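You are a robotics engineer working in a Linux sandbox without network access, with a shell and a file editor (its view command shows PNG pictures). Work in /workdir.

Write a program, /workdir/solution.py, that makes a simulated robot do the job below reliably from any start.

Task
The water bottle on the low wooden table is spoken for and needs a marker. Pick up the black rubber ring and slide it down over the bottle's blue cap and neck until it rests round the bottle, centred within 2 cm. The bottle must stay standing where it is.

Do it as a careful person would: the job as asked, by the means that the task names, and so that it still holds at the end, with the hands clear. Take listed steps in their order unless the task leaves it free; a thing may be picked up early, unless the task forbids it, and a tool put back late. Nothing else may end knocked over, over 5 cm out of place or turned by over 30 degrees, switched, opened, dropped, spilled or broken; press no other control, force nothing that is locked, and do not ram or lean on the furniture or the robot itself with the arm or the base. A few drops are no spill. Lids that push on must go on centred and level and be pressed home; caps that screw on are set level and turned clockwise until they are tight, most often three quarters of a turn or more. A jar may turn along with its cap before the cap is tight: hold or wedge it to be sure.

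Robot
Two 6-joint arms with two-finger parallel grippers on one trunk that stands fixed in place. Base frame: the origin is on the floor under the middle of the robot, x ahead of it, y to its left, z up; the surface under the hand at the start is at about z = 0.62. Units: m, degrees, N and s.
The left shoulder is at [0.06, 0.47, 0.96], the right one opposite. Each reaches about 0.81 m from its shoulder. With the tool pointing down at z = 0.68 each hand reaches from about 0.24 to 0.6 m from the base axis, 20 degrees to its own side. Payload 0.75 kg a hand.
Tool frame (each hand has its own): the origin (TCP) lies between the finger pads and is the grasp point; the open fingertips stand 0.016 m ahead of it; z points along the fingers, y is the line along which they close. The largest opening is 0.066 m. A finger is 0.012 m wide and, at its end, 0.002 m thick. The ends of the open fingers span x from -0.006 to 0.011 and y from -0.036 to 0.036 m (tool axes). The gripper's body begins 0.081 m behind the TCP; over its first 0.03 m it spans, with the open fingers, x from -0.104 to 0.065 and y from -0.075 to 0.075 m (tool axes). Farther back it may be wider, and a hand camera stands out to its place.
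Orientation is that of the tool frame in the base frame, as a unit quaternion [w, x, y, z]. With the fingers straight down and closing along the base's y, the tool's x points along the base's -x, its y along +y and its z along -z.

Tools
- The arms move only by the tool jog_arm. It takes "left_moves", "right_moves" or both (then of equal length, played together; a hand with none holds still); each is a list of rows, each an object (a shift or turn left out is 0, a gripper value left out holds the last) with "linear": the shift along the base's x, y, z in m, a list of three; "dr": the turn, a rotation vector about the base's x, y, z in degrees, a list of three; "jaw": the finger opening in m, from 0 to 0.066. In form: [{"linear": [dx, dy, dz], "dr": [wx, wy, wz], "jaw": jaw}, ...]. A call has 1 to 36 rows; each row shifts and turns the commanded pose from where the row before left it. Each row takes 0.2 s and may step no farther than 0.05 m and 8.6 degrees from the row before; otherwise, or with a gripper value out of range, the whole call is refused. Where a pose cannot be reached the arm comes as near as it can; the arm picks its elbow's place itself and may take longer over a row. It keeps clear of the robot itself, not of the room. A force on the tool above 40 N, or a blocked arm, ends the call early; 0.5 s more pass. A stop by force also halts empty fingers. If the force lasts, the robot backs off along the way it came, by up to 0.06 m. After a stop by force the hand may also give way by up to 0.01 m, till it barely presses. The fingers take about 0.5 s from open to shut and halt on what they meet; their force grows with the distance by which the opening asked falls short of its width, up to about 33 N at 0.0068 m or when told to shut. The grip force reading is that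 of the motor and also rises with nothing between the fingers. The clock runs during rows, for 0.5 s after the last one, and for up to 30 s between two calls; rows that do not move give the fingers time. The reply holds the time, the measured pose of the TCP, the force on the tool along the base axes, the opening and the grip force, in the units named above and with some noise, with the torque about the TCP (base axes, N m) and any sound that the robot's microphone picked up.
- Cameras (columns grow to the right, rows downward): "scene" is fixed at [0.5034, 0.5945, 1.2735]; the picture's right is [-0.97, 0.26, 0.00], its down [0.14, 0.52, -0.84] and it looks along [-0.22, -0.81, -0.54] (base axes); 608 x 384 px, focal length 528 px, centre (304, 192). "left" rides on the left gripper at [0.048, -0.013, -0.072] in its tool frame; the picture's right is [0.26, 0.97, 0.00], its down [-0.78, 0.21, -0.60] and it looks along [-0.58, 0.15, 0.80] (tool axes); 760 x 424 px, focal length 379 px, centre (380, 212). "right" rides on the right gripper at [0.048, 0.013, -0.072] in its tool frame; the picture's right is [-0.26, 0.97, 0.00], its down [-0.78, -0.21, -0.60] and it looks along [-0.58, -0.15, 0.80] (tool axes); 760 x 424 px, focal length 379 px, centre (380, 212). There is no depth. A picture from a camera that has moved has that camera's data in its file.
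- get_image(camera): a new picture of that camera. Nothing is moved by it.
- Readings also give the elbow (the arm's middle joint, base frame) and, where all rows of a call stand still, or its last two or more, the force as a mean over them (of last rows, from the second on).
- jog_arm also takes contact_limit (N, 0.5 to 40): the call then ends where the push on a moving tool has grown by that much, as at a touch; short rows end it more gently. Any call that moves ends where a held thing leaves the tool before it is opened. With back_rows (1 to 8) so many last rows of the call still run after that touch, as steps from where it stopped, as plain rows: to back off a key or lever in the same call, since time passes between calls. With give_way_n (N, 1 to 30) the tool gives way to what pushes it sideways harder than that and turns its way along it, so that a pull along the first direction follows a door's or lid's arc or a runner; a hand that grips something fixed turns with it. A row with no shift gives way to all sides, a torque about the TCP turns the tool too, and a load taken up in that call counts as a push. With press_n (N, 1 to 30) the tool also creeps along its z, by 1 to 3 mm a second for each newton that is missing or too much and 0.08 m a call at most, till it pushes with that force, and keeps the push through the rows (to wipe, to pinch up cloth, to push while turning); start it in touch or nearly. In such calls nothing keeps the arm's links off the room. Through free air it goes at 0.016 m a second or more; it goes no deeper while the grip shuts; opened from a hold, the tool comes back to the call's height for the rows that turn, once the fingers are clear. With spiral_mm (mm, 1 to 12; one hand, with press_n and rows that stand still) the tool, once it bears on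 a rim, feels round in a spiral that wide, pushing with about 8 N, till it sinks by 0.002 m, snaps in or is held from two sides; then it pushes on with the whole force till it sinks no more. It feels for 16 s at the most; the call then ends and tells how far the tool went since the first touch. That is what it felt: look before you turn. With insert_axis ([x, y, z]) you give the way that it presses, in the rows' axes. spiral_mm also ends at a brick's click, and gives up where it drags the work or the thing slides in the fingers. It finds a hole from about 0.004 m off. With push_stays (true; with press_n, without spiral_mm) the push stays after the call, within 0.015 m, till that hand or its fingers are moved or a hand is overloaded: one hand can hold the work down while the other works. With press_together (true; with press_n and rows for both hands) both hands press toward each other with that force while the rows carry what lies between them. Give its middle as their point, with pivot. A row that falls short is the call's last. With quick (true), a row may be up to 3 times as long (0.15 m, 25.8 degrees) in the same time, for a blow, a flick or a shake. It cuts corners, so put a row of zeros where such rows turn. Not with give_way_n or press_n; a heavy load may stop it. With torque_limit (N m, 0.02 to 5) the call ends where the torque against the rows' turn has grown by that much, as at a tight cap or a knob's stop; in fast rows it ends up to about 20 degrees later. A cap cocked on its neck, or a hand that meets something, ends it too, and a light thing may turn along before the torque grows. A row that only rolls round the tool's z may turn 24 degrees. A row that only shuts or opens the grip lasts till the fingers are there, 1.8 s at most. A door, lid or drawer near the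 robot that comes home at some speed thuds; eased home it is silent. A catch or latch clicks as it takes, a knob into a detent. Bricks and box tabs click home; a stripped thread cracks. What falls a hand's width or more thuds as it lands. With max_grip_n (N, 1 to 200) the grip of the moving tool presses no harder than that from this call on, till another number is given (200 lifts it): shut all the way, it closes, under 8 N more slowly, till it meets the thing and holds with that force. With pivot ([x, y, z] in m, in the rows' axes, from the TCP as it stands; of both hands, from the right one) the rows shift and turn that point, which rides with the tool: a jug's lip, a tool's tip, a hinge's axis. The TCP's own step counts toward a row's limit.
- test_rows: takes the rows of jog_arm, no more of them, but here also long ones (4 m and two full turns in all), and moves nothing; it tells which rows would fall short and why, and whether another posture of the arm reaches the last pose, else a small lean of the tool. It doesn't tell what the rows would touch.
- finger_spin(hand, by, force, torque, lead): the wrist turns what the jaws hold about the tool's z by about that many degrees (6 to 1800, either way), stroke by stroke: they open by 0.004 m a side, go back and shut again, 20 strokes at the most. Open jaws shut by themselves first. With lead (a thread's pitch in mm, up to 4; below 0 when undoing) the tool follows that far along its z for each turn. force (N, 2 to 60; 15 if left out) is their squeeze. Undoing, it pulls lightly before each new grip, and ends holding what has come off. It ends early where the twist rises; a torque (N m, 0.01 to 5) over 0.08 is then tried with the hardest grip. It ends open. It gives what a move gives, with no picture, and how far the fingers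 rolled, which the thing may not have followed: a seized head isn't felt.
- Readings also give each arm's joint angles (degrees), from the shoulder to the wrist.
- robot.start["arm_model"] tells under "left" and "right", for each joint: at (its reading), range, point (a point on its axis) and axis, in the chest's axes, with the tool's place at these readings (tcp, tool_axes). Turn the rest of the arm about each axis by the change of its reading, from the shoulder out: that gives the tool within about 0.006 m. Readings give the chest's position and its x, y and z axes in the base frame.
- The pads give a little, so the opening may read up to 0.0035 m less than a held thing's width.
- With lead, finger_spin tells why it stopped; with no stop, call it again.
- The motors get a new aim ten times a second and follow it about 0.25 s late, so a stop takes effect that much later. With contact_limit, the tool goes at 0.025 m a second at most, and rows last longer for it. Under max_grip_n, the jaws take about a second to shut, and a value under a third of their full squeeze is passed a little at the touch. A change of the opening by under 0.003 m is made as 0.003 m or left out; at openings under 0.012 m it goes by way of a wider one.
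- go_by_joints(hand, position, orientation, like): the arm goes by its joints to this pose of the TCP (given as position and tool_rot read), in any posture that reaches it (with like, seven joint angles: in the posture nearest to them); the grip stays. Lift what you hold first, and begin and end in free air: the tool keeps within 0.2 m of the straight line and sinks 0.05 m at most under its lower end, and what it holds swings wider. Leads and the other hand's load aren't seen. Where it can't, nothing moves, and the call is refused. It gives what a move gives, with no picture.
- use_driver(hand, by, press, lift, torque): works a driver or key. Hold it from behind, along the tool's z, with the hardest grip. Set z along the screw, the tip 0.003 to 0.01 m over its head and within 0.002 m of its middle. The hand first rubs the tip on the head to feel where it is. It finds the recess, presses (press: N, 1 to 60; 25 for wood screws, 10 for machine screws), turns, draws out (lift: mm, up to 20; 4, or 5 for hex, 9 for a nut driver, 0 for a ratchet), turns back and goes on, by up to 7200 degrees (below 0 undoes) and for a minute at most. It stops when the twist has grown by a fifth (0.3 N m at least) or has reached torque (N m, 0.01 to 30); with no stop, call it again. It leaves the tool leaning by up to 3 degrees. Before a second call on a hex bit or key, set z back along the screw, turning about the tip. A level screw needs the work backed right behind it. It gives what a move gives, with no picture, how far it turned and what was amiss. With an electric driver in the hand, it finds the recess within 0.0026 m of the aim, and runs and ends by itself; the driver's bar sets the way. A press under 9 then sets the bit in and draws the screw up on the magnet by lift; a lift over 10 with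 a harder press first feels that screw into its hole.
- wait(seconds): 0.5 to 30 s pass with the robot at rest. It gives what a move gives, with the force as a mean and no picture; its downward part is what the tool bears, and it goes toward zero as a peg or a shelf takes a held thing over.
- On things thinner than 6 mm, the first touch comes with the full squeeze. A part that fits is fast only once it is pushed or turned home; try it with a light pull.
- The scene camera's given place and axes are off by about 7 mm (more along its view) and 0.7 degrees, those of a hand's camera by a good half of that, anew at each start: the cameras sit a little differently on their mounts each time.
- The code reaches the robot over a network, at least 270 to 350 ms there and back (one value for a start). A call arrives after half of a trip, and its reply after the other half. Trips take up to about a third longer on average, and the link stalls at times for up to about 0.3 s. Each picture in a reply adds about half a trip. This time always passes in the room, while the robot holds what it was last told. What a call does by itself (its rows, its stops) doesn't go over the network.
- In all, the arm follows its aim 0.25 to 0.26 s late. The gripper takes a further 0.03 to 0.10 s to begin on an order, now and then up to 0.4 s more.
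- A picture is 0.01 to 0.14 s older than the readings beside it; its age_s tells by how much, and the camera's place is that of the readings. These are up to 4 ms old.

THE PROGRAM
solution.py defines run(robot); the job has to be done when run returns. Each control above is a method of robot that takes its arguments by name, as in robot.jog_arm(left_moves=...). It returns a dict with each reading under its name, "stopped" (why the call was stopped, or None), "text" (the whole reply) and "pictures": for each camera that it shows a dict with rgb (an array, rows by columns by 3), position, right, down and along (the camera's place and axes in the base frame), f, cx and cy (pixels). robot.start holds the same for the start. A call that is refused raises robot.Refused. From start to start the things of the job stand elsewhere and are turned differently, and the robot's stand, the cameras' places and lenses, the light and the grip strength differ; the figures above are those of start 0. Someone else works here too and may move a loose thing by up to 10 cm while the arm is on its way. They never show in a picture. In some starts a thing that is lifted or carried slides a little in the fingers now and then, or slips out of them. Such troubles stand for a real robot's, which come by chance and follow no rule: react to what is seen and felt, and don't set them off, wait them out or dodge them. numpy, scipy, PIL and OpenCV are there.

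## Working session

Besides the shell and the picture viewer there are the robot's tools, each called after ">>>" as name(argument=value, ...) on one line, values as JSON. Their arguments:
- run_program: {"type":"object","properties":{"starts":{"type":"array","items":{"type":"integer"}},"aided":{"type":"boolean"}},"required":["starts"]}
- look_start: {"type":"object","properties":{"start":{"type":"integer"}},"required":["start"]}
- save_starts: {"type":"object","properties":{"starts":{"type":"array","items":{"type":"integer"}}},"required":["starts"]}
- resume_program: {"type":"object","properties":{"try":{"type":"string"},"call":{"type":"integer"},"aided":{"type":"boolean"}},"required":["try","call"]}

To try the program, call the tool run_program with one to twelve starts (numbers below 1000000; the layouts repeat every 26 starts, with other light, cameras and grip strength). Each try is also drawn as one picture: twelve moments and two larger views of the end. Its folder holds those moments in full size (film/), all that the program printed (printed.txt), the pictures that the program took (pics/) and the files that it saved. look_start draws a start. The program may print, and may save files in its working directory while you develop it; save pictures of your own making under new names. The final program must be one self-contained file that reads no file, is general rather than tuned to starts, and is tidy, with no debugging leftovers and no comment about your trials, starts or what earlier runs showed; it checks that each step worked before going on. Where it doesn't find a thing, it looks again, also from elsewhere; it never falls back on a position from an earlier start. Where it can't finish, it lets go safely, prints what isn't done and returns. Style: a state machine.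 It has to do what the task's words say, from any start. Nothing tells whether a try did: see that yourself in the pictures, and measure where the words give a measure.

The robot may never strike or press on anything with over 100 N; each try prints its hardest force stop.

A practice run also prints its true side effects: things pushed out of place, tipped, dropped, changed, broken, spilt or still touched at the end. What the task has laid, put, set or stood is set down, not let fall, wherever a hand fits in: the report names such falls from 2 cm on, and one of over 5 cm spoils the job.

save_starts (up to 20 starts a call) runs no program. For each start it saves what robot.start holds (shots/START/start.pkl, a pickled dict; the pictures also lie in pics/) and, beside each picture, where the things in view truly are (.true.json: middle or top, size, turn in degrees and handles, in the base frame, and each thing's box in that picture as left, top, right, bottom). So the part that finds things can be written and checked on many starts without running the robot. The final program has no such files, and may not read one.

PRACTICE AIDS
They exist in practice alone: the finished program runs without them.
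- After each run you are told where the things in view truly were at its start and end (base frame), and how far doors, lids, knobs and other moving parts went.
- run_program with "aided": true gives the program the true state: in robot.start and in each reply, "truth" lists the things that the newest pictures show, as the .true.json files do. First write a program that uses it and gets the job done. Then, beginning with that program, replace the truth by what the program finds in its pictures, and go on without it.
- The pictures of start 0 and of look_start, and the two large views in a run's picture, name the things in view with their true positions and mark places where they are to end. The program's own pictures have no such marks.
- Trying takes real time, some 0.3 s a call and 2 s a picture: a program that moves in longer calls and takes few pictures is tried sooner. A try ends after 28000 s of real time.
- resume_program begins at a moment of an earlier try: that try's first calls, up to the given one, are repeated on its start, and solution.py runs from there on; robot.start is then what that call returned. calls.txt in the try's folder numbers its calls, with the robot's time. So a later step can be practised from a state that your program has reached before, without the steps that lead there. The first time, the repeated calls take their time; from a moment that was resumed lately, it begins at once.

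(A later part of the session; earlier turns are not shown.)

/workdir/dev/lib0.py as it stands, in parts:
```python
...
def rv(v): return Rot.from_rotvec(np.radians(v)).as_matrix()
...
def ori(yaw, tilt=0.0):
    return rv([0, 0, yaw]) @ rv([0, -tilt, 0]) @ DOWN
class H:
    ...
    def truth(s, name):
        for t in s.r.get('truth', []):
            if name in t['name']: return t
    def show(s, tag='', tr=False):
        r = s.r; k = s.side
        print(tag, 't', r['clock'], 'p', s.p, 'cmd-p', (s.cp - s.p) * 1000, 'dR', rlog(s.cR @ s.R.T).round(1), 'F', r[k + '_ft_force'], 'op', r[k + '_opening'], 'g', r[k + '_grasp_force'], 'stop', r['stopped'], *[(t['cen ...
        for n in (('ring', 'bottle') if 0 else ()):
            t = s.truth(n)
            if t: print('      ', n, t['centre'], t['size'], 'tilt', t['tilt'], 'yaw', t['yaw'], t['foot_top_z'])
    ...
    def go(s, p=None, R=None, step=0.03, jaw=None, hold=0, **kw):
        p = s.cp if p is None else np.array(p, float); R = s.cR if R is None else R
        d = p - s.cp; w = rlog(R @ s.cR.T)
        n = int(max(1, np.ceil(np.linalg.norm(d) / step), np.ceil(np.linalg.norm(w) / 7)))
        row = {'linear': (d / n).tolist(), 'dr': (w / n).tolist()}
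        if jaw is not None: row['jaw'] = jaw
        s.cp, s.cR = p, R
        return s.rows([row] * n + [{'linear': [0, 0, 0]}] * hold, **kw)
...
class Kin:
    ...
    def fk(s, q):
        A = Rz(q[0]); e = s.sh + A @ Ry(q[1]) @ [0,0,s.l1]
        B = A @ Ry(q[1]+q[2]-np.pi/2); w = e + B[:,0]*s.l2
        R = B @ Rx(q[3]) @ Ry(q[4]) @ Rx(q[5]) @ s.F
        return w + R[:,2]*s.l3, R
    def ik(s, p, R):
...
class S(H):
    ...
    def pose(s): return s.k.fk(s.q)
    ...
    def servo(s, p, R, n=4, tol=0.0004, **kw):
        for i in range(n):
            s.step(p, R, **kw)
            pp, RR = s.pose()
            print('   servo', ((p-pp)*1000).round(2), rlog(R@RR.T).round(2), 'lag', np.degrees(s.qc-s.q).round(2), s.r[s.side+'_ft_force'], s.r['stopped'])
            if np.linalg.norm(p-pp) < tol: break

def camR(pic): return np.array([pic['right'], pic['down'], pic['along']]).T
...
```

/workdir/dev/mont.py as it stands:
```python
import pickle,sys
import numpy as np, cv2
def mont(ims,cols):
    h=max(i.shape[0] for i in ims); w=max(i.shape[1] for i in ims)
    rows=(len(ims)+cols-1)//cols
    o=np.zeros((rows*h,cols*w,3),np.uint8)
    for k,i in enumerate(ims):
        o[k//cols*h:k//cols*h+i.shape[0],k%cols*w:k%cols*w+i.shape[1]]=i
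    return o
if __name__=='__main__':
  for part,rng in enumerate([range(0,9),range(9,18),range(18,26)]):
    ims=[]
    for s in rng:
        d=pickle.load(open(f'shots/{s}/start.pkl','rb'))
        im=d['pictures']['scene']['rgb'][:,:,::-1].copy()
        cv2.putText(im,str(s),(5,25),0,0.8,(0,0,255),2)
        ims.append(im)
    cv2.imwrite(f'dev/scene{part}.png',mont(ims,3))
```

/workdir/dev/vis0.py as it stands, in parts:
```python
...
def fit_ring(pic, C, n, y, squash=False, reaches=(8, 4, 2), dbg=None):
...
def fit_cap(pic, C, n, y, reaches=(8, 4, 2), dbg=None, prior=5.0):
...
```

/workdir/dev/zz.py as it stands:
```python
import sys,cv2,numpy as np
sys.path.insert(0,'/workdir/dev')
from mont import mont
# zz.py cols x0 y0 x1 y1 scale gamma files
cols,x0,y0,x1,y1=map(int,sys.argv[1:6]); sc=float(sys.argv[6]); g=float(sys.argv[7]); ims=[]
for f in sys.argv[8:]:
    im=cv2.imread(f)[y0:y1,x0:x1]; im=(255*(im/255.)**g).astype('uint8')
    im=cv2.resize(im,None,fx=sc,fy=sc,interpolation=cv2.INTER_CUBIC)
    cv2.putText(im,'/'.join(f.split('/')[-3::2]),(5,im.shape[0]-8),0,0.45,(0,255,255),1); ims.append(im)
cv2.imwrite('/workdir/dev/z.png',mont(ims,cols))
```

```bash
cd /workdir; cat > dev/e6.py <<'EOF'
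Y=np.array([0.9664,0.2061,0.1535])
def pr(tag,pic,r):
    Rc=camR(pic); print(tag,r['C']*1000,'base',pic['position']+Rc@r['C'],'n',np.degrees(Rc@r['n'])[:2].round(1),{k:round(float(v),3) for k,v in r.items() if k not in 'Cn'})
def run(robot):
    h = S(robot, 'left')
    h.mid = np.radians([0,-0.75,-0.6,0,0.3,0])
    h.qc = h.q + np.radians([0.12,0.45,-1.0,0,0.5,0]); h.cp,h.cR = h.k.fk(h.qc)
    p,R=h.pose()
    pic=h.pic('left'); Rc=camR(pic)
    ring=fit_ring(pic,np.array([4.7,-24,100])/1000,Rc.T@[0,0,1],Y,2,reaches=(14,10,6,3,2)); pr('ring',pic,ring)
    capb=np.array([0.417,0.4125,0.8435]); n=np.array([0,0,1.])
    def look():
        nonlocal ring,capb,n
        pic=h.pic('left'); Rc=camR(pic)
        ring=fit_ring(pic,ring['C'],ring['n'],Y,2); pr('ring',pic,ring)
        cap=fit_cap(pic,Rc.T@(capb-pic['position']),Rc.T@n,Y); pr('cap',pic,cap)
        d=Rc@(cap['C']-ring['C'])
        if cap['good']>0.4: capb=pic['position']+Rc@cap['C']
        print('cap-ring',(d-n*(d@n))*1000,d@n*1000, h.truth('ring')['centre'],h.truth('ring')['tilt'],h.truth('bottle')['centre'])
        return d
    for dz in (0.010,0.008,0.0065,0.005,0.004):
        d=look()
        p,_=h.pose(); tgt=p+d
        h.servo(tgt+n*dz, R, n=3, tol=0.0004); h.show('hover',True)
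    look()
    h.go(jaw=0.045,hold=6); h.show('open',True)
    ring['C']=ring['C']+[0,0.001,0.001]
    look()
    p,_=h.pose()
    h.servo(p+[0,0,0.012], R, n=1)
    pic=h.pic('left')
    for a in (-50,50):
        h.servo(tgt+[0,0,0.02]+ (rv([0,0,a])-np.eye(3))@(-0.015*R[:,2]), rv([0,0,a])@R, n=2); h.pic('left'); h.show('yaw',True)
    print(h.truth('ring'))
EOF
cat dev/lib0.py dev/vis0.py dev/e6.py > solution.py
```

```text
(no output)
```

>>> resume_program(try="runs/009_start11", call=30, aided=true)

```text
start 11: the program ran to its end; ended at 82 s after 32 calls; force stops 1, the hardest at 40 N; side effects: none; picture: runs/013_start11/film.png
truly, at the start (base frame, m): rubber sealing ring middle [0.346, 0.005, 0.623], turned 155.0 degrees; water bottle middle [0.42, 0.41, 0.733], turned 156.0 degrees; copper washer middle [0.46, -0.076, 0.622], turned 90.0 degrees
truly, at the end (base frame, m): rubber sealing ring middle [0.357, 0.392, 0.623], turned -124.0 degrees; water bottle middle [0.42, 0.41, 0.733], turned 156.0 degrees
0.411, 0.859] 1 [0.42, 0.41, 0.733]
   servo [ 0.47 -0.1   1.26] [-0.14 -0.26  0.06] lag [-0.18  0.56 -0.16  0.    0.21 -0.23] [2.5, 1.1, 7.5] None
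   servo [-0.53  0.99 -1.54] [-0.12  0.29  0.09] lag [ 0.04 -1.67 -0.14 -0.57  0.25  0.4 ] [14.0, -1.6, -3.9] None
   servo [0.66 0.67 1.64] [ 0.17 -0.32  0.08] lag [ 0.21  0.51 -0.19 -0.03  0.24 -0.11] [1.7, -1.6, 6.7] None
hover t 65.7 p [0.422  0.4087 0.867 ] cmd-p [-0.1178  1.3955 -2.5826] dR [0.1 0.6 0.2] F [1.7, -1.6, 6.7] op 0.0251 g 3.2 stop None ([0.415, 0.41, 0.851], 1) ([0.42, 0.41, 0.733], 0)
ring [  4.6232 -22.7219  94.5512] base [0.4135 0.4123 0.847 ] n [ 1.2 -5.7] {'sq': 0.323, 'sx': -0.044, 'good': 0.694, 'rms': 0.591}
cap [  4.8085 -24.1311 100.175 ] base [0.4173 0.4126 0.8426] n [8.8 0.6] {'good': 0.311, 'rms': 0.53}
cap-ring [3.7772 0.3166 0.    ] -4.390478503955394 [0.415, 0.41, 0.851] 1 [0.42, 0.41, 0.733]
open t 69.8 p [0.4221 0.4096 0.8662] cmd-p [-0.2178  0.4955 -1.7826] dR [-0.1  0.5  0.2] F [3.1, 0.5, 1.1] op 0.0449 g 0.0 stop None ([0.356, 0.393, 0.625], 7) ([0.42, 0.41, 0.733], 0)
ring [ 0.8654 -4.9242 19.8731] base [0.3632 0.4072 0.9044] n [-25.8   5.2] {'sq': 0.786, 'sx': -0.835, 'good': 0.15, 'rms': 0.809}
cap [  4.0707 -23.8992  99.4096] base [0.4171 0.4125 0.8431] n [ 1.8 -0.8] {'good': 1.0, 'rms': 0.155}
cap-ring [53.9659  5.3453  0.    ] -61.28911379689918 [0.357, 0.392, 0.623] 0 [0.42, 0.41, 0.733]
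   servo [-0.33 -0.48 -2.28] [ 0.19  0.27 -0.18] lag [ 0.05 -1.51 -1.03  0.    0.58 -0.05] [-0.4, -0.8, -10.8] None
   servo [-0.04  0.62  2.56] [ 0.54 -0.67  0.07] lag [-0.01  0.16 -0.73  0.63  0.14 -0.63] [-14.1, -1.5, -0.5] None
   servo [-0.75 -0.06 -1.84] [0.17 0.39 0.4 ] lag [-0.37 -1.87  0.06  0.94 -0.16 -1.4 ] [15.8, 2.1, -3.1] None
yaw t 75.9 p [0.4252 0.4131 0.8865] cmd-p [ 1.5899 -0.1593 11.1245] dR [ 0.5 -1.7  0.4] F [15.8, 2.1, -3.1] op 0.0449 g 0.1 stop None ([0.357, 0.392, 0.623], 0) ([0.42, 0.41, 0.733], 0)
   servo [-0.5  -2.23  1.15] [-0.95  0.4  -0.28] lag [ 0.    0.32 -1.02 -0.72  0.34  0.28] [-12.5, 6.1, 0.4] None
   servo [-0.91  0.45 -2.54] [-0.25  0.43 -0.3 ] lag [ 0.45 -1.9  -0.73 -0.81 -0.01  0.66] [-0.1, -0.3, -10.3] None
yaw t 81.5 p [0.4252 0.4052 0.8872] cmd-p [ 5.7902 -1.0348 15.0635] dR [-1.3 -2.   0.2] F [-0.1, -0.3, -10.3] op 0.0449 g 0.1 stop None ([0.357, 0.392, 0.623], 0) ([0.42, 0.41, 0.733], 0)
{'name': 'rubber sealing ring', 'centre': [0.357, 0.392, 0.623], 'size': [0.036, 0.036, 0.005], 'yaw': -124.0, 'tilt': 0, 'foot_top_z': [0.62, 0.625]}
```

```bash
cd /workdir; cat runs/013_start11/printed.txt | cut -c1-220 | head -60; ls runs/013_start11/pics; python3 dev/zz.py 3 280 0 520 200 2.2 0.7 runs/013_start11/pics/*left.png
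```

```text
ring [  4.6899 -23.0949  96.3844] base [0.4197 0.4117 0.8541] n [ 1.5 -5.6] {'sq': 0.31, 'sx': -0.011, 'good': 0.894, 'rms': 0.485}
ring [  4.6367 -22.8271  95.1775] base [0.4189 0.4116 0.855 ] n [ 0.9 -5.3] {'sq': 0.318, 'sx': -0.035, 'good': 0.883, 'rms': 0.506}
cap [  6.0454 -33.0627 100.1473] base [0.4171 0.4125 0.8437] n [ 1.5 -0.7] {'good': 0.798, 'rms': 0.233}
cap-ring [-1.8029  0.9004  0.    ] -11.286791779882059 [0.42, 0.409, 0.859] 1 [0.42, 0.41, 0.733]
   servo [-1.12  0.14 -3.29] [0.04 0.53 0.03] lag [ 0.16 -1.54 -0.12 -0.12  0.1   0.17] [15.5, -4.2, -3.6] None
   servo [ 0.41 -0.8   1.38] [-0.22  0.05  0.11] lag [ 0.13  0.67 -0.37 -0.5   0.42  0.27] [1.5, -0.9, 7.9] None
   servo [-0.5   0.1  -1.88] [ 0.08  0.02 -0.17] lag [ 0.13 -1.61 -0.9  -0.36  0.33  0.17] [1.3, -0.9, -11.2] None
hover t 49.4 p [0.4251 0.4088 0.8755] cmd-p [ 6.7985 -1.0398 14.754 ] dR [-0.6 -2.1  0.1] F [1.3, -0.9, -11.2] op 0.0251 g 2.6 stop None ([0.419, 0.41, 0.86], 1) ([0.42, 0.41, 0.733], 0)
ring [  4.772  -23.4732  97.9684] base [0.4197 0.4125 0.8543] n [ 1.3 -5.4] {'sq': 0.297, 'sx': 0.004, 'good': 0.889, 'rms': 0.486}
cap [  5.4628 -33.7438 101.9104] base [0.4171 0.4126 0.8436] n [ 1.6 -0.7] {'good': 0.774, 'rms': 0.217}
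cap-ring [-2.5891  0.1009  0.    ] -10.714222056990634 [0.419, 0.41, 0.861] 1 [0.42, 0.41, 0.733]
   servo [-0.39 -0.28 -0.72] [ 0.05  0.3  -0.13] lag [-0.17 -1.42 -0.25 -0.31  0.32  0.1 ] [15.1, -2.5, -4.6] None
   servo [0.82 1.   2.65] [ 0.28 -0.44 -0.09] lag [-0.13  0.58 -1.07  0.13  0.68 -0.08] [-12.6, 2.8, -0.5] None
   servo [-0.09  0.2  -1.72] [0.04 0.07 0.02] lag [-0.13 -1.52 -0.96  0.19  0.41 -0.26] [0.6, 0.4, -9.2] None
hover t 53.5 p [0.4226 0.4087 0.8745] cmd-p [ 6.8724 -1.731  14.4401] dR [-0.3 -2.  -0. ] F [0.6, 0.4, -9.2] op 0.0251 g 3.1 stop None ([0.416, 0.41, 0.859], 1) ([0.42, 0.41, 0.733], 0)
ring [  4.6929 -23.1414  96.5279] base [0.4162 0.4125 0.8539] n [ 1.  -5.3] {'sq': 0.308, 'sx': -0.017, 'good': 0.85, 'rms': 0.481}
cap [  5.3103 -31.2931 103.1926] base [0.4171 0.4128 0.8434] n [ 1.6 -0.6] {'good': 0.679, 'rms': 0.147}
cap-ring [0.8454 0.3279 0.    ] -10.508986159818324 [0.416, 0.41, 0.859] 1 [0.42, 0.41, 0.733]
   servo [-0.16 -0.15  1.58] [ 0.08 -0.02 -0.04] lag [ 0.06  0.65 -0.29  0.27  0.42 -0.33] [3.0, -1.5, 7.6] None
   servo [-0.57 -0.37 -1.61] [-0.05  0.14 -0.12] lag [-0.16 -1.57 -0.93 -0.01  0.51 -0.03] [0.3, 0.4, -10.0] None
   servo [0.47 0.35 2.16] [-0.   -0.11  0.25] lag [-0.12  0.59 -0.29 -0.02  0.52 -0.21] [0.0, 0.8, 6.5] None
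hover t 57.5 p [0.423  0.4087 0.8683] cmd-p [-0.7963 -0.5359 -2.8064] dR [0.2 0.8 0.1] F [0.0, 0.8, 6.5] op 0.0251 g 2.9 stop None ([0.417, 0.41, 0.853], 1) ([0.42, 0.41, 0.733], 0)
ring [  4.79   -23.8428 100.6229] base [0.4188 0.4119 0.8433] n [ 9.5 -9. ] {'sq': 0.286, 'sx': 0.213, 'good': 0.783, 'rms': 0.464}
cap [  5.7042 -25.3565 100.5482] base [0.4178 0.4127 0.8421] n [2.6 1.2] {'good': 0.378, 'rms': 0.252}
cap-ring [-0.9873  0.8057  0.    ] -1.2284051650519108 [0.416, 0.409, 0.852] 1 [0.42, 0.41, 0.733]
   servo [ 0.29  0.02 -1.62] [-0.04  0.06  0.05] lag [ 0.18 -1.52 -0.22  0.09  0.54 -0.29] [11.8, -4.2, -7.3] None
   servo [ 0.18 -0.8   2.6 ] [-0.05 -0.21 -0.07] lag [ 0.02  0.48 -0.31 -0.1   0.49 -0.29] [1.1, 0.3, 7.2] None
   servo [-0.49 -0.29 -1.61] [ 0.03  0.16 -0.01] lag [-0.28 -1.66 -1.   -0.02  0.67 -0.39] [2.1, -0.1, -9.3] None
hover t 61.8 p [0.4225 0.4098 0.8737] cmd-p [ 6.194  -2.9323 15.1746] dR [-0.5 -2.   0.1] F [2.1, -0.1, -9.3] op 0.0251 g 2.6 stop None ([0.416, 0.411, 0.858], 1) ([0.42, 0.41, 0.733], 0)
ring [  4.7511 -23.4556  97.8932] base [0.4169 0.4131 0.8522] n [ 0.6 -5.7] {'sq': 0.304, 'sx': -0.008, 'good': 0.856, 'rms': 0.45}
cap [  4.6491 -30.8373 103.1488] base [0.4171 0.4127 0.8431] n [ 1.6 -0.7] {'good': 0.702, 'rms': 0.147}
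cap-ring [ 0.1919 -0.4058  0.    ] -9.050906982818416 [0.416, 0.411, 0.859] 1 [0.42, 0.41, 0.733]
   servo [ 0.47 -0.1   1.26] [-0.14 -0.26  0.06] lag [-0.18  0.56 -0.16  0.    0.21 -0.23] [2.5, 1.1, 7.5] None
   servo [-0.53  0.99 -1.54] [-0.12  0.29  0.09] lag [ 0.04 -1.67 -0.14 -0.57  0.25  0.4 ] [14.0, -1.6, -3.9] None
   servo [0.66 0.67 1.64] [ 0.17 -0.32  0.08] lag [ 0.21  0.51 -0.19 -0.03  0.24 -0.11] [1.7, -1.6, 6.7] None
hover t 65.7 p [0.422  0.4087 0.867 ] cmd-p [-0.1178  1.3955 -2.5826] dR [0.1 0.6 0.2] F [1.7, -1.6, 6.7] op 0.0251 g 3.2 stop None ([0.415, 0.41, 0.851], 1) ([0.42, 0.41, 0.733], 0)
ring [  4.6232 -22.7219  94.5512] base [0.4135 0.4123 0.847 ] n [ 1.2 -5.7] {'sq': 0.323, 'sx': -0.044, 'good': 0.694, 'rms': 0.591}
cap [  4.8085 -24.1311 100.175 ] base [0.4173 0.4126 0.8426] n [8.8 0.6] {'good': 0.311, 'rms': 0.53}
cap-ring [3.7772 0.3166 0.    ] -4.390478503955394 [0.415, 0.41, 0.851] 1 [0.42, 0.41, 0.733]
open t 69.8 p [0.4221 0.4096 0.8662] cmd-p [-0.2178  0.4955 -1.7826] dR [-0.1  0.5  0.2] F [3.1, 0.5, 1.1] op 0.0449 g 0.0 stop None ([0.356, 0.393, 0.625], 7) ([0.42, 0.41, 0.733], 0)
ring [ 0.8654 -4.9242 19.8731] base [0.3632 0.4072 0.9044] n [-25.8   5.2] {'sq': 0.786, 'sx': -0.835, 'good': 0.15, 'rms': 0.809}
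cap [  4.0707 -23.8992  99.4096] base [0.4171 0.4125 0.8431] n [ 1.8 -0.8] {'good': 1.0, 'rms': 0.155}
cap-ring [53.9659  5.3453  0.    ] -61.28911379689918 [0.357, 0.392, 0.623] 0 [0.42, 0.41, 0.733]
   servo [-0.33 -0.48 -2.28] [ 0.19  0.27 -0.18] lag [ 0.05 -1.51 -1.03  0.    0.58 -0.05] [-0.4, -0.8, -10.8] None
   servo [-0.04  0.62  2.56] [ 0.54 -0.67  0.07] lag [-0.01  0.16 -0.73  0.63  0.14 -0.63] [-14.1, -1.5, -0.5] None
   servo [-0.75 -0.06 -1.84] [0.17 0.39 0.4 ] lag [-0.37 -1.87  0.06  0.94 -0.16 -1.4 ] [15.8, 2.1, -3.1] None
yaw t 75.9 p [0.4252 0.4131 0.8865] cmd-p [ 1.5899 -0.1593 11.1245] dR [ 0.5 -1.7  0.4] F [15.8, 2.1, -3.1] op 0.0449 g 0.1 stop None ([0.357, 0.392, 0.623], 0) ([0.42, 0.41, 0.733], 0)
   servo [-0.5  -2.23  1.15] [-0.95  0.4  -0.28] lag [ 0.    0.32 -1.02 -0.72  0.34  0.28] [-12.5, 6.1, 0.4] None
   servo [-0.91  0.45 -2.54] [-0.25  0.43 -0.3 ] lag [ 0.45 -1.9  -0.73 -0.81 -0.01  0.66] [-0.1, -0.3, -10.3] None
yaw t 81.5 p [0.4252 0.4052 0.8872] cmd-p [ 5.7902 -1.0348 15.0635] dR [-1.3 -2.   0.2] F [-0.1, -0.3, -10.3] op 0.0449 g 0.1 stop None ([0.357, 0.392, 0.623], 0) ([0.42, 0.41, 0.733], 0)
{'name': 'rubber sealing ring', 'centre': [0.357, 0.392, 0.623], 'size': [0.036, 0.036, 0.005], 'yaw': -124.0, 'tilt': 0, 'foot_top_z': [0.62, 0.625]}
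039_left.json
039_left.png
040_left.json
040_left.png
045_left.json
045_left.png
050_left.json
050_left.png
054_left.json
054_left.png
059_left.json
059_left.png
064_left.json
064_left.png
067_left.json
067_left.png
069_left.json
069_left.png
073_left.json
073_left.png
077_left.json
077_left.png
```

View /workdir/dev/z.png

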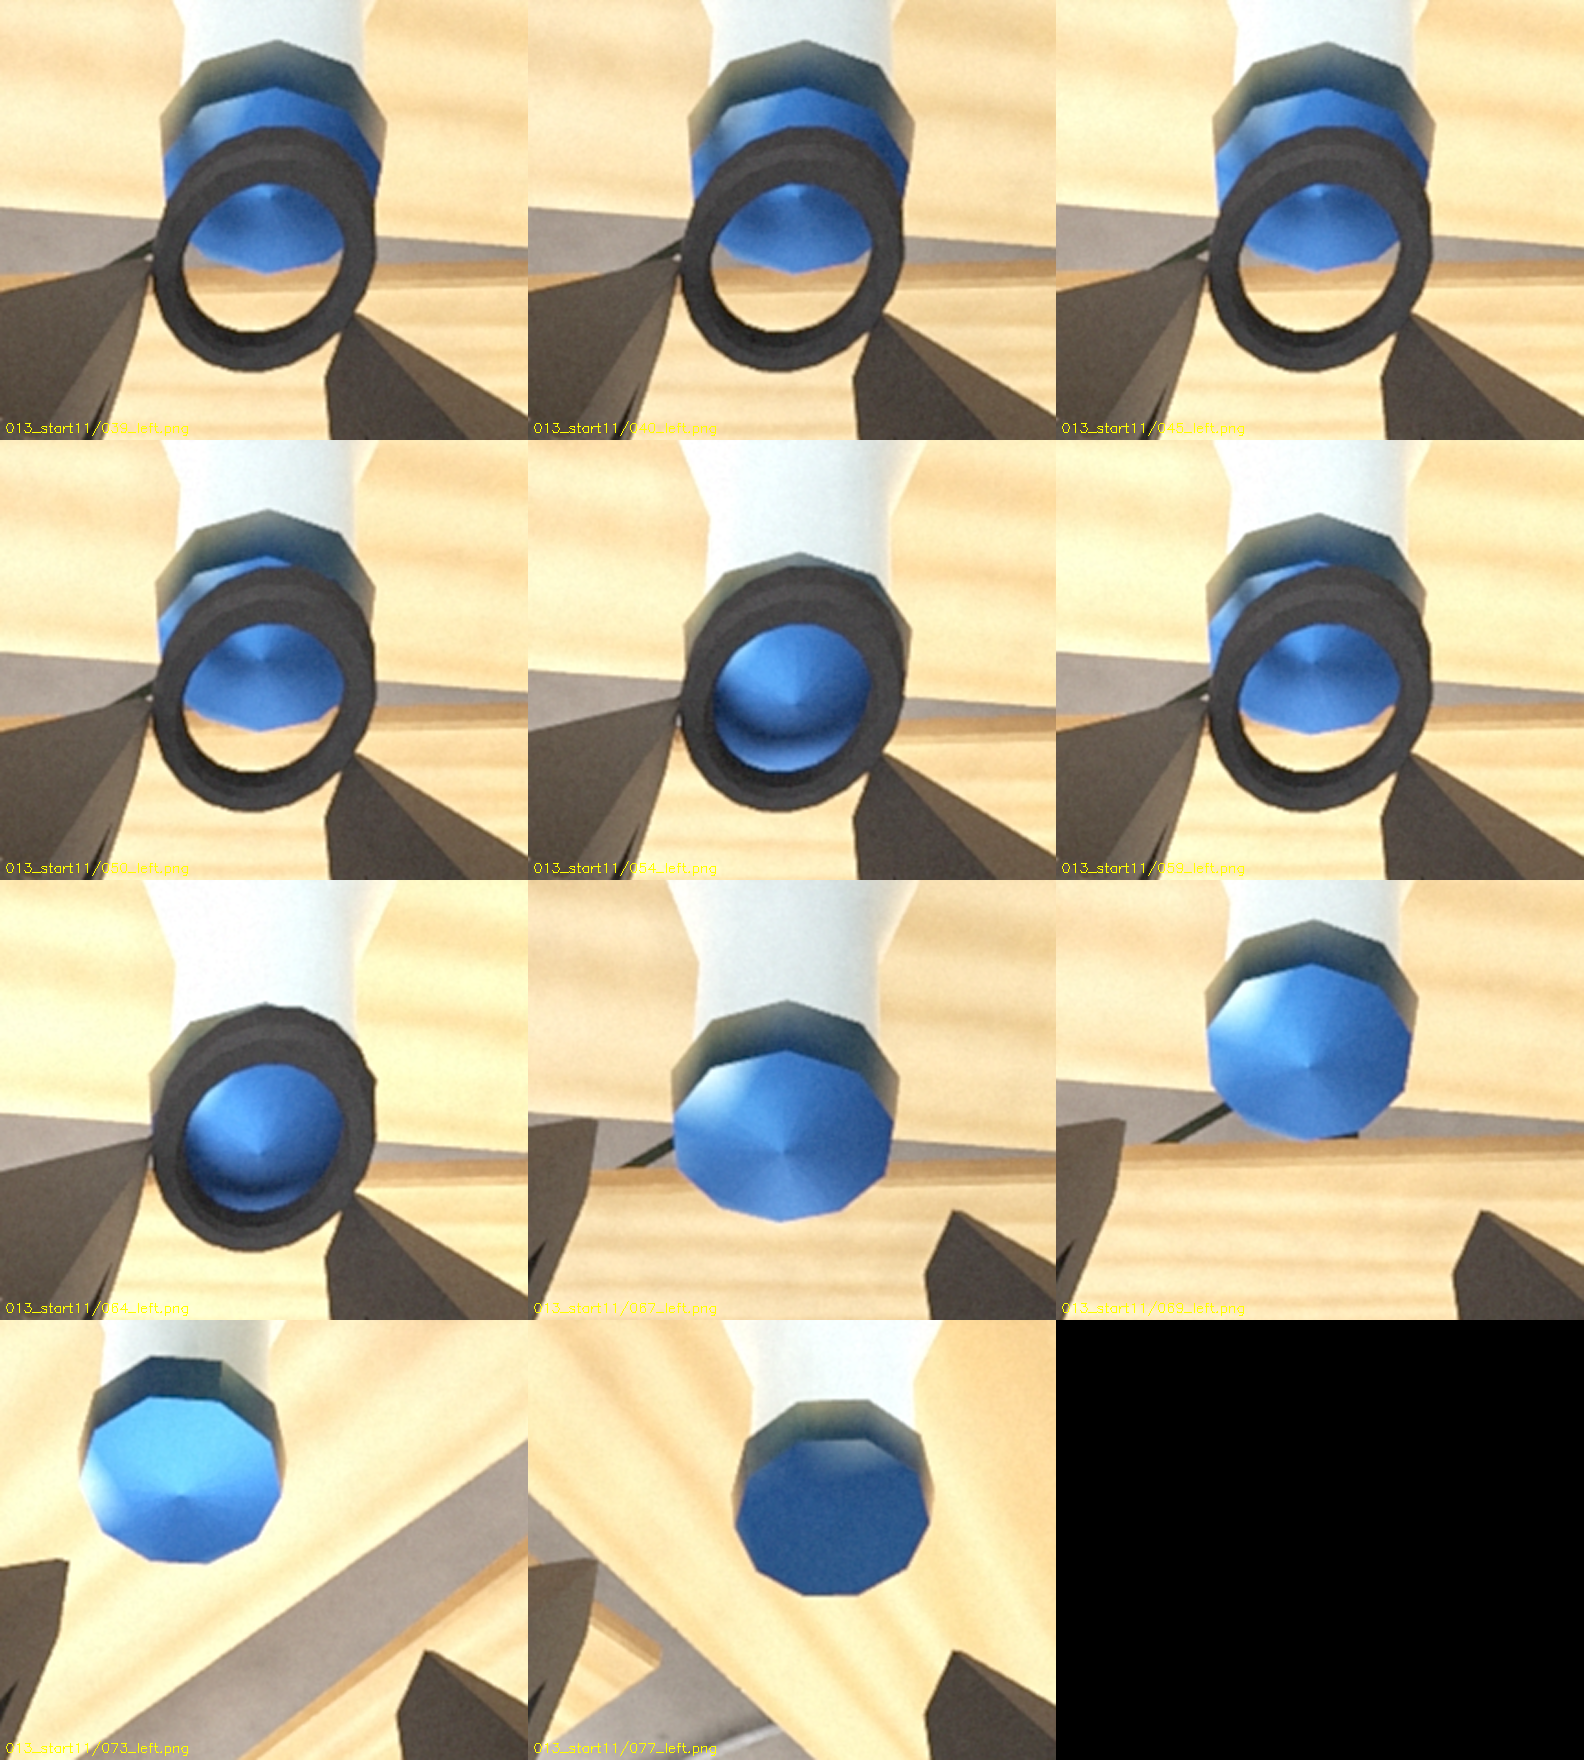

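```bash
cd /workdir; cat runs/009_start11/printed.txt | cut -c1-230; ls runs/009_start11/pics; python3 dev/zz.py 3 280 0 520 200 2.2 0.7 $(ls runs/009_start11/pics/*left.png | sed -n 3,8p)
```

```text
   servo [-0.09 -1.62  0.68] [-0.24 -0.24  0.17] lag [-0.32  0.44 -1.35  0.37  0.04 -0.55] [-8.3, 14.6, 7.0] None
   servo [-0.31  0.7   0.91] [0.1  0.17 0.04] lag [-0.21  0.29 -1.22  0.05  0.37 -0.18] [-5.9, 12.4, 8.2] None
cam [ 16.0265 -75.6341 145.5543] base [0.3512 0.0134 0.6093] n [-4.5669  1.1326] ri 0.013806480640626386 rms 0.5562269488434957
off [0.0067 0.002  0.0206] ring-tip [ 0.0027  0.0086 -0.0717]
   servo [ 0.16 -0.99  0.99] [-0.06 -0.17  0.01] lag [-0.32  0.29 -0.51  0.5   0.32 -0.64] [3.4, -4.5, 4.3] None
   servo [-0.23  0.33  0.31] [-0.12  0.11 -0.09] lag [-0.22 -2.3  -1.11 -0.08  0.53  0.02] [-2.5, 4.7, -7.5] None
cam [  5.5263 -40.4276 123.973 ] base [0.354  0.0111 0.6095] n [ 0.93   -2.3703] ri 0.014120763596794724 rms 0.46864419918794087
off [0.0067 0.002  0.0208] ring-tip [ 0.0038 -0.0011 -0.0299]
   servo [ 1.58 -0.28 -0.16] [0.22 0.03 0.01] lag [ 0.14  0.53 -1.74 -0.24  0.73  0.31] [-8.1, 12.8, 9.7] None
   servo [0.49 0.   0.84] [ 0.23 -0.2   0.14] lag [ 0.02  0.39 -1.64  0.58  1.26 -0.62] [-8.8, 14.9, 8.5] None
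cam [  3.8367 -25.8534 107.8865] base [0.3543 0.0101 0.6108] n [ 0.9098 -2.5158] ri 0.014257562346288362 rms 0.30582127570149104
ring-tip [-0.0007  0.0013 -0.0087]
   servo [-1.32  1.21 -7.86] [-0.33  0.46  0.69] lag [-0.16  1.4  -1.77  0.01 -0.13 -0.91] [2.2, -2.9, 1.4] stopped in row 1 (left hand): the force on the tool passed its limit at 40 N (the readings are from after the stop); the c
   servo [-1.73  1.84 -8.04] [0.27 0.03 0.2 ] lag [-0.08  2.01 -1.91  0.84 -0.51 -1.85] [-2.8, 3.1, 4.5] None
down t 21.8 p [0.3529 0.0077 0.6362] cmd-p [  2.0863  -3.6539 -10.0613] dR [-0.5 -0.1  1. ] F [-2.8, 3.1, 4.5] op 0.0461 g 0.1 stop None
       ring [0.346, 0.005, 0.623] [0.036, 0.036, 0.005] tilt 0 yaw 155.0 [0.62, 0.625]
       bottle [0.42, 0.41, 0.733] [0.06, 0.057, 0.227] tilt 0 yaw 156.0 [0.62, 0.847]
cam [  3.1872 -23.72   103.2942] base [0.3541 0.0103 0.611 ] n [ 0.9127 -2.4934] ri 0.014276703102936335 rms 0.278383431762377
ring-tip [-0.003   0.0026 -0.0044]
grip t 27.0 p [0.3548 0.0066 0.6369] cmd-p [  0.1863  -2.5539 -10.7613] dR [0.1 0.1 0.6] F [3.4, -7.2, 0.5] op 0.0251 g 3.4 stop None
       ring [0.348, 0.006, 0.623] [0.036, 0.036, 0.005] tilt 1 yaw 155.0 [0.62, 0.625]
       bottle [0.42, 0.41, 0.733] [0.06, 0.057, 0.227] tilt 0 yaw 156.0 [0.62, 0.847]
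   servo [-1.25  2.83 -9.17] [ 0.63  0.27 -0.19] lag [-0.1  -0.39 -1.13  0.61 -0.09 -1.2 ] [8.1, -15.4, -13.6] None
lift t 29.2 p [0.356  0.0038 0.6761] cmd-p [ 5.1115 -8.8899  9.4214] dR [-1.4 -0.9  0.5] F [8.1, -15.4, -13.6] op 0.0251 g 2.7 stop None
       ring [0.35, 0.004, 0.662] [0.036, 0.036, 0.005] tilt 1 yaw 155.0 [0.659, 0.665]
       bottle [0.42, 0.41, 0.733] [0.06, 0.057, 0.227] tilt 0 yaw 156.0 [0.62, 0.847]
   servo [ -6.07   5.18 -10.52] [ 0.53  0.48 -0.42] lag [-0.18 -1.02  1.3   0.43 -1.45 -0.98] [8.8, -12.6, -2.9] None
lift t 32.4 p [0.3521 0.0998 0.9305] cmd-p [-1.4697  1.0023  2.415 ] dR [-0.9 -0.8  0.5] F [8.8, -12.6, -2.9] op 0.0251 g 2.6 stop None
       ring [0.347, 0.101, 0.917] [0.036, 0.036, 0.005] tilt 1 yaw 155.0 [0.914, 0.92]
       bottle [0.42, 0.41, 0.733] [0.06, 0.057, 0.227] tilt 0 yaw 156.0 [0.62, 0.847]
   servo [ -2.68   1.42 -13.61] [-0.03  1.09  0.3 ] lag [ 0.13  0.57  1.38  0.52 -2.74 -1.37] [13.4, -3.5, 0.3] None
   servo [0.12 0.49 0.49] [-0.02 -0.32 -0.19] lag [ 0.14  2.27  1.19  0.34 -2.51 -1.02] [-0.9, -1.7, 5.8] None
over t 37.4 p [0.4199 0.4095 0.8995] cmd-p [ -1.8741   1.2774 -17.952 ] dR [-0.   0.9  0.7] F [-0.9, -1.7, 5.8] op 0.0251 g 2.9 stop None
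       ring [0.413, 0.41, 0.883] [0.036, 0.036, 0.005] tilt 1 yaw -160.0 [0.881, 0.886]
       bottle [0.42, 0.41, 0.733] [0.06, 0.057, 0.227] tilt 0 yaw 156.0 [0.62, 0.847]
   servo [0.7  0.43 0.01] [ 0.1  -0.37 -0.1 ] lag [ 0.05  2.31  1.25  0.88 -2.81 -1.12] [1.9, 0.4, 8.2] None
over t 39.1 p [0.4262 0.4091 0.8835] cmd-p [ -2.1093   1.5163 -18.175 ] dR [0.2 0.7 0.4] F [1.9, 0.4, 8.2] op 0.0251 g 2.6 stop None
       ring [0.42, 0.411, 0.868] [0.036, 0.036, 0.005] tilt 1 yaw -160.0 [0.865, 0.871]
       bottle [0.42, 0.41, 0.733] [0.06, 0.057, 0.227] tilt 0 yaw 156.0 [0.62, 0.847]
   servo [-0.01  0.89 -0.79] [ 0.21 -0.03 -0.15] lag [-0.17  2.4   1.2   0.87 -2.81 -1.13] [2.0, 0.0, 7.2] None
   servo [0.98 0.88 0.3 ] [ 0.15 -0.1   0.07] lag [ 0.16  2.43  1.03  1.05 -2.72 -1.33] [2.7, -2.2, 6.1] None
   servo [-0.18  0.19 -0.22] [ 0.03  0.08 -0.16] lag [ 0.13  2.39  0.24  0.64 -2.69 -1.06] [-13.0, 2.2, 1.2] None
over t 42.9 p [0.4264 0.4079 0.8747] cmd-p [  3.5379   0.3223 -13.7518] dR [-0.  -0.   0.5] F [-13.0, 2.2, 1.2] op 0.0251 g 2.2 stop None
       ring [0.42, 0.409, 0.859] [0.036, 0.036, 0.005] tilt 1 yaw -160.0 [0.856, 0.862]
       bottle [0.42, 0.41, 0.733] [0.06, 0.057, 0.227] tilt 0 yaw 156.0 [0.62, 0.847]
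   servo [-0.2   0.79 -0.17] [ 0.19 -0.07 -0.11] lag [ 0.12  2.35  0.38  0.78 -2.44 -1.04] [-13.2, 2.2, -0.3] None
over t 44.6 p [0.4266 0.4081 0.8749] cmd-p [  1.9332   0.9632 -14.484 ] dR [0.1 0.2 0.3] F [-13.2, 2.2, -0.3] op 0.0251 g 3.1 stop None
       ring [0.42, 0.409, 0.859] [0.036, 0.036, 0.005] tilt 1 yaw -160.0 [0.857, 0.862]
       bottle [0.42, 0.41, 0.733] [0.06, 0.057, 0.227] tilt 0 yaw 156.0 [0.62, 0.847]
000_left.json
000_left.png
000_right.json
000_right.png
000_scene.json
000_scene.png
006_left.json
006_left.png
010_left.json
010_left.png
013_left.json
013_left.png
017_left.json
017_left.png
020_left.json
020_left.png
022_left.json
022_left.png
025_left.json
025_left.png
029_left.json
029_left.png
031_left.json
031_left.png
036_left.json
036_left.png
038_left.json
038_left.png
039_scene.json
039_scene.png
```

View /workdir/dev/z.png

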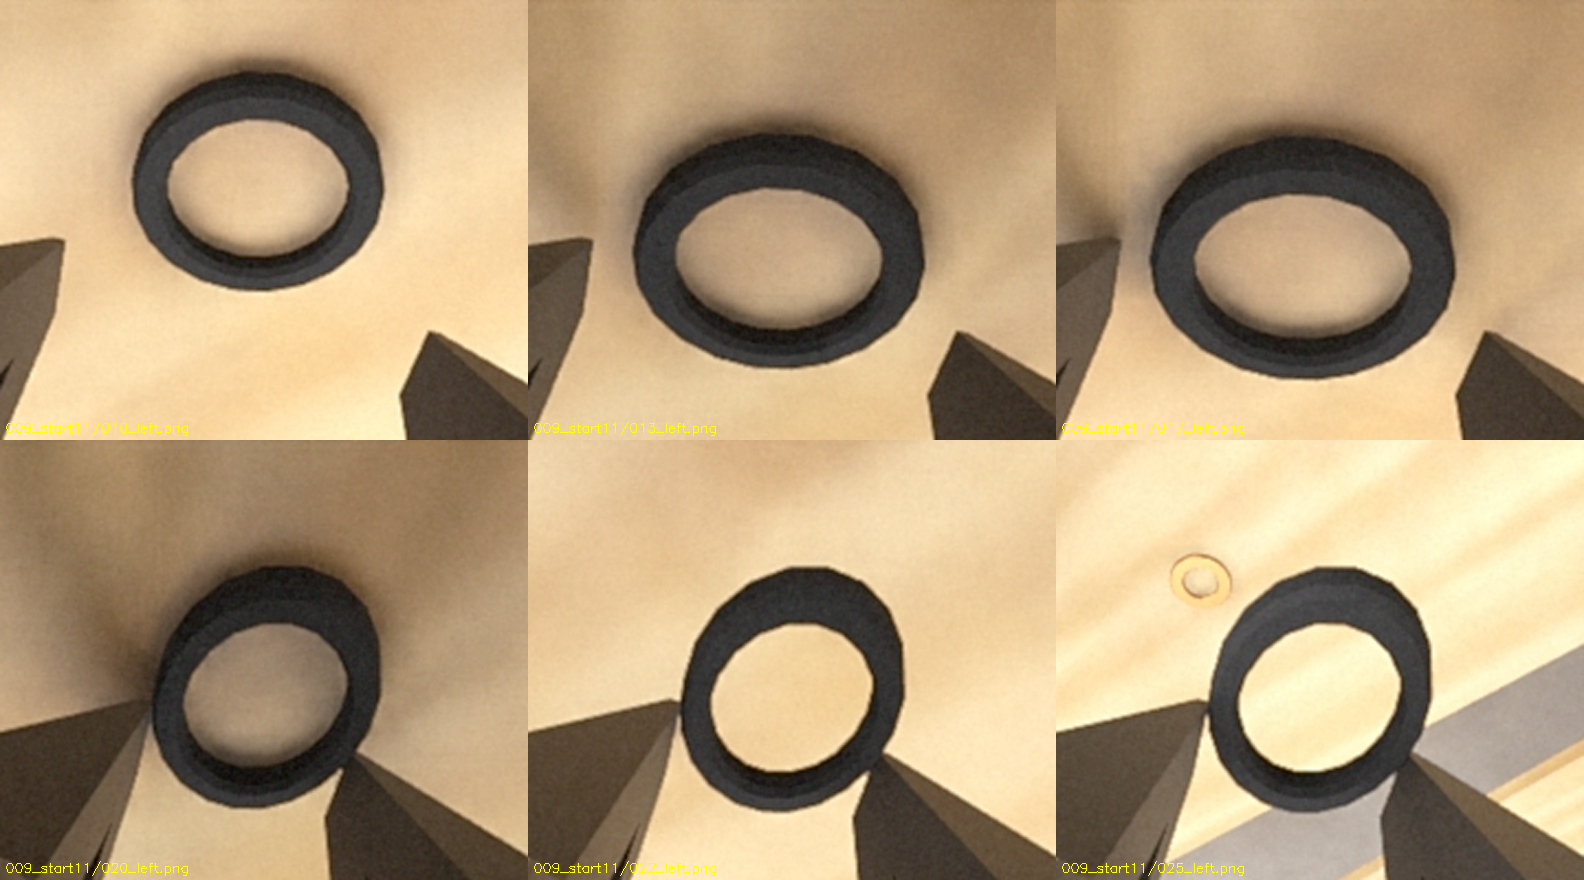

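```bash
cd /workdir; cat >> dev/lib0.py <<'EOF'

class T(S):
    def __init__(s, robot, side):
        super().__init__(robot, side)
        s.lag = np.radians([[-0.17,-1.8,-1.2,-0.3,0.3,-0.3],[0.17,0.5,-0.45,0.3,0.7,0.3]])
    def goq(s, qc, learn=True, **kw):
        p,R = s.k.fk(qc); q0 = s.q
        s.go(p,R,**kw); s.qc = qc
        if s.r['stopped']: print('STOP', s.r['stopped'])
        if not learn: return
        q = s.q; d = q-q0; lag = qc-q
        for j in range(6):
            if abs(d[j]) > np.radians(0.12):
                i = int(d[j] > 0); e = lag[j]-s.lag[i,j]
                s.lag[i,j] += 0.7*e
                if abs(d[j]) > np.radians(3): s.lag[1-i,j] += 0.4*e
    def step(s, p, R, **kw):
        qt = s.k.ik(np.array(p), R); e = qt-s.q
        want = np.where(e>0, s.lag[1], s.lag[0])
        s.goq(np.where(np.abs(e) > np.radians([0.04,0.06,0.06,0.15,0.1,0.3]), qt + want, s.qc), **kw)
Y=np.array([0.9664,0.2061,0.1535])
TIP=np.array([3.05,-17.9,104.1])/1000
def pr(tag,pic,r):
    Rc=camR(pic); print(tag,r['C']*1000,'base',pic['position']+Rc@r['C'],'n',np.degrees(Rc@r['n'])[:2].round(1),{k:round(float(v),3) for k,v in r.items() if k not in 'Cn'})
def align(a,b):
    v=np.cross(a,b); return Rot.from_rotvec(v).as_matrix()
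EOF
cat > dev/e7.py <<'EOF'
def run(robot):
    o = H(robot, 'right')
    o.go([0.35,-0.42,1.02], ori(0))
    h = T(robot, 'left'); h.r = o.r
    ring = np.array(h.truth('ring')['centre']); bot = np.array(h.truth('bottle')['centre'])
    R = R0 = ori(-55,5)
    h.step(np.array([0.346,0.05,0.95]), R, jaw=0.044)
    h.servo(ring+[0,0,0.06], R, n=2)
    rc = ring+[0.005,0.005,-0.012]; nb=np.array([0,0,1.])
    for dz in (0.02,0.010,0.007):
        pic = h.pic('left'); Rc = camR(pic)
        r=fit_ring(pic,Rc.T@(rc-pic['position']),Rc.T@nb,Y,0,reaches=(20,14,10,6,3,2)); pr('ring',pic,r)
        p,Rn = h.pose(); tip = pic['position']+Rc@TIP; rc = pic['position']+Rc@r['C']; nb = Rc@r['n']
        if dz>0.015: R = align(np.array([0,0,1.]), nb)@R
        off = Rn.T@(tip-p) + [0.001,0,0]
        print('off',off, 'ring-tip', (rc-tip))
        h.servo(rc+nb*dz-R@off, R, tol=0.0007, n=3)
    for dz in (0.005,0.0035,0.002,0.0005):
        h.step(rc+nb*dz-R@off, R, learn=False, hold=1); h.show('down',True); p,_=h.pose(); print((p+R@off-rc)*1000)
    pic = h.pic('left'); Rc = camR(pic)
    r=fit_ring(pic,Rc.T@(rc-pic['position']),Rc.T@nb,Y,0); pr('ring',pic,r); print('ring-tip',Rc@(r['C']-TIP)*1000)
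    h.go(jaw=0.032, hold=5); h.show('grip',True)
    pic=h.pic('left'); r=fit_ring(pic,r['C'],r['n'],Y,2); pr('ring',pic,r)
    p,_=h.pose()
    h.servo(p+[0,0,0.02], R, n=1); h.show('lift',True); 
    pic=h.pic('left'); r=fit_ring(pic,r['C'],r['n'],Y,2); pr('ring',pic,r)
    h.servo(np.array([ring[0],ring[1]+0.1,0.92]), R, n=1); h.show('lift',True); 
    pic=h.pic('left'); r=fit_ring(pic,r['C'],r['n'],Y,2); pr('ring',pic,r)
    R = rv([0,0,45])@R
    h.servo(np.array([bot[0],bot[1],0.90]), R, n=4); h.show('over',True); 
    pic=h.pic('left'); r=fit_ring(pic,r['C'],r['n'],Y,2); pr('ring',pic,r)
EOF
cat dev/lib0.py dev/vis0.py dev/e7.py > solution.py
```

```text
(no output)
```

>>> run_program(starts=[11], aided=true)

```text
start 11: the program ran to its end; ended at 44 s after 32 calls; force stops 0; side effects: sealring is still touched; picture: runs/014_start11/film.png
truly, at the start (base frame, m): rubber sealing ring middle [0.346, 0.005, 0.623], turned 155.0 degrees; water bottle middle [0.42, 0.41, 0.733], turned 156.0 degrees; copper washer middle [0.46, -0.076, 0.622], turned 90.0 degrees
truly, at the end (base frame, m): rubber sealing ring middle [0.421, 0.409, 0.887], turned -158.0 degrees; water bottle middle [0.42, 0.41, 0.733], turned 156.0 degrees
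662  2.238 ] dR [-0.1 -0.5 -0.2] F [-11.0, 17.2, 10.6] op 0.044 g 0.0 stop None ([0.346, 0.005, 0.623], 0) ([0.42, 0.41, 0.733], 0)
[-1.9739  2.3712 -0.4621]
down t 28.6 p [0.3498 0.0106 0.6345] cmd-p [ 5.0281 -4.712   1.8319] dR [-0.1 -0.5 -0.1] F [-12.1, 16.4, 11.9] op 0.044 g 0.1 stop None ([0.346, 0.005, 0.623], 0) ([0.42, 0.41, 0.733], 0)
[-1.6731  2.2575 -1.5432]
ring [  2.7417 -15.61   104.4484] base [0.351  0.0132 0.6152] n [ 0.4 -2.4] {'sq': 0.0, 'sx': 0.0, 'good': 0.978, 'rms': 0.307}
ring-tip [ 1.3124 -1.5128  1.2042]
grip t 31.2 p [0.3522 0.011  0.6347] cmd-p [ 2.6281 -5.112   1.6319] dR [-0.2 -0.1 -0. ] F [-5.4, 9.0, 9.3] op 0.0316 g 0.1 stop None ([0.348, 0.005, 0.623], 0) ([0.42, 0.41, 0.733], 0)
ring [  2.4286 -15.3486 100.9633] base [0.3519 0.0148 0.6178] n [ 1.4 -2.4] {'sq': 0.137, 'sx': -0.027, 'good': 0.911, 'rms': 0.336}
   servo [ 2.69 -3.29  7.41] [-0.47 -0.27  0.03] lag [ 0.14 -2.2  -1.    0.2   1.28 -0.32] [10.1, -19.0, -13.5] None
lift t 33.1 p [0.3495 0.0143 0.6473] cmd-p [  8.9503 -10.5614  25.1204] dR [-1.6 -1.2  0.4] F [10.1, -19.0, -13.5] op 0.0319 g 0.8 stop None ([0.346, 0.009, 0.635], 0) ([0.42, 0.41, 0.733], 0)
ring [  2.6511 -16.7009 111.1223] base [0.3532 0.0155 0.6219] n [ 1.2 -2.6] {'sq': 0.047, 'sx': 0.074, 'good': 0.944, 'rms': 0.275}
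   servo [-1.19  0.78 -1.2 ] [-0.17 -0.01  0.13] lag [ 0.06 -2.26 -0.24  0.12  0.62 -0.29] [7.4, -11.6, -4.0] None
lift t 36.6 p [0.3472 0.1042 0.9212] cmd-p [ 0.8231  0.3744 19.5154] dR [-1.3 -1.3  0.3] F [7.4, -11.6, -4.0] op 0.0319 g 1.1 stop None ([0.344, 0.1, 0.909], 1) ([0.42, 0.41, 0.733], 0)
ring [  2.8382 -17.7799 118.0731] base [0.3543 0.1031 0.8908] n [ 0.7 -1. ] {'sq': -0.015, 'sx': 0.127, 'good': 0.933, 'rms': 0.327}
   servo [-1.27  1.4  -9.62] [0.19 0.96 0.26] lag [ 0.23 -0.98 -0.01  0.28  0.09 -0.32] [9.9, -3.0, -1.1] None
   servo [ 1.16 -0.1   1.92] [-0.05 -0.61 -0.21] lag [ 0.17  0.8  -0.08  0.29 -0.04 -0.02] [1.2, -0.4, 6.0] None
   servo [ 1.4  -0.48  2.41] [-0.04 -0.43 -0.14] lag [ 0.13 -1.58 -0.33  0.27  0.05 -0.12] [10.6, -3.2, -5.8] None
   servo [-1.48  0.19 -0.71] [ 0.02  0.21 -0.24] lag [-0.11 -1.41 -0.98  0.2   0.09  0.08] [0.6, 1.4, -8.7] None
over t 43.7 p [0.4215 0.4098 0.9007] cmd-p [ 6.7478 -1.3481 13.8564] dR [-0.3 -2.3 -0.2] F [0.6, 1.4, -8.7] op 0.0319 g 0.6 stop None ([0.421, 0.409, 0.887], 1) ([0.42, 0.41, 0.733], 0)
ring [  2.5772 -16.0663 106.6214] base [0.4216 0.4126 0.8795] n [ 0.7 -0.1] {'sq': 0.081, 'sx': 0.017, 'good': 0.861, 'rms': 0.407}
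```

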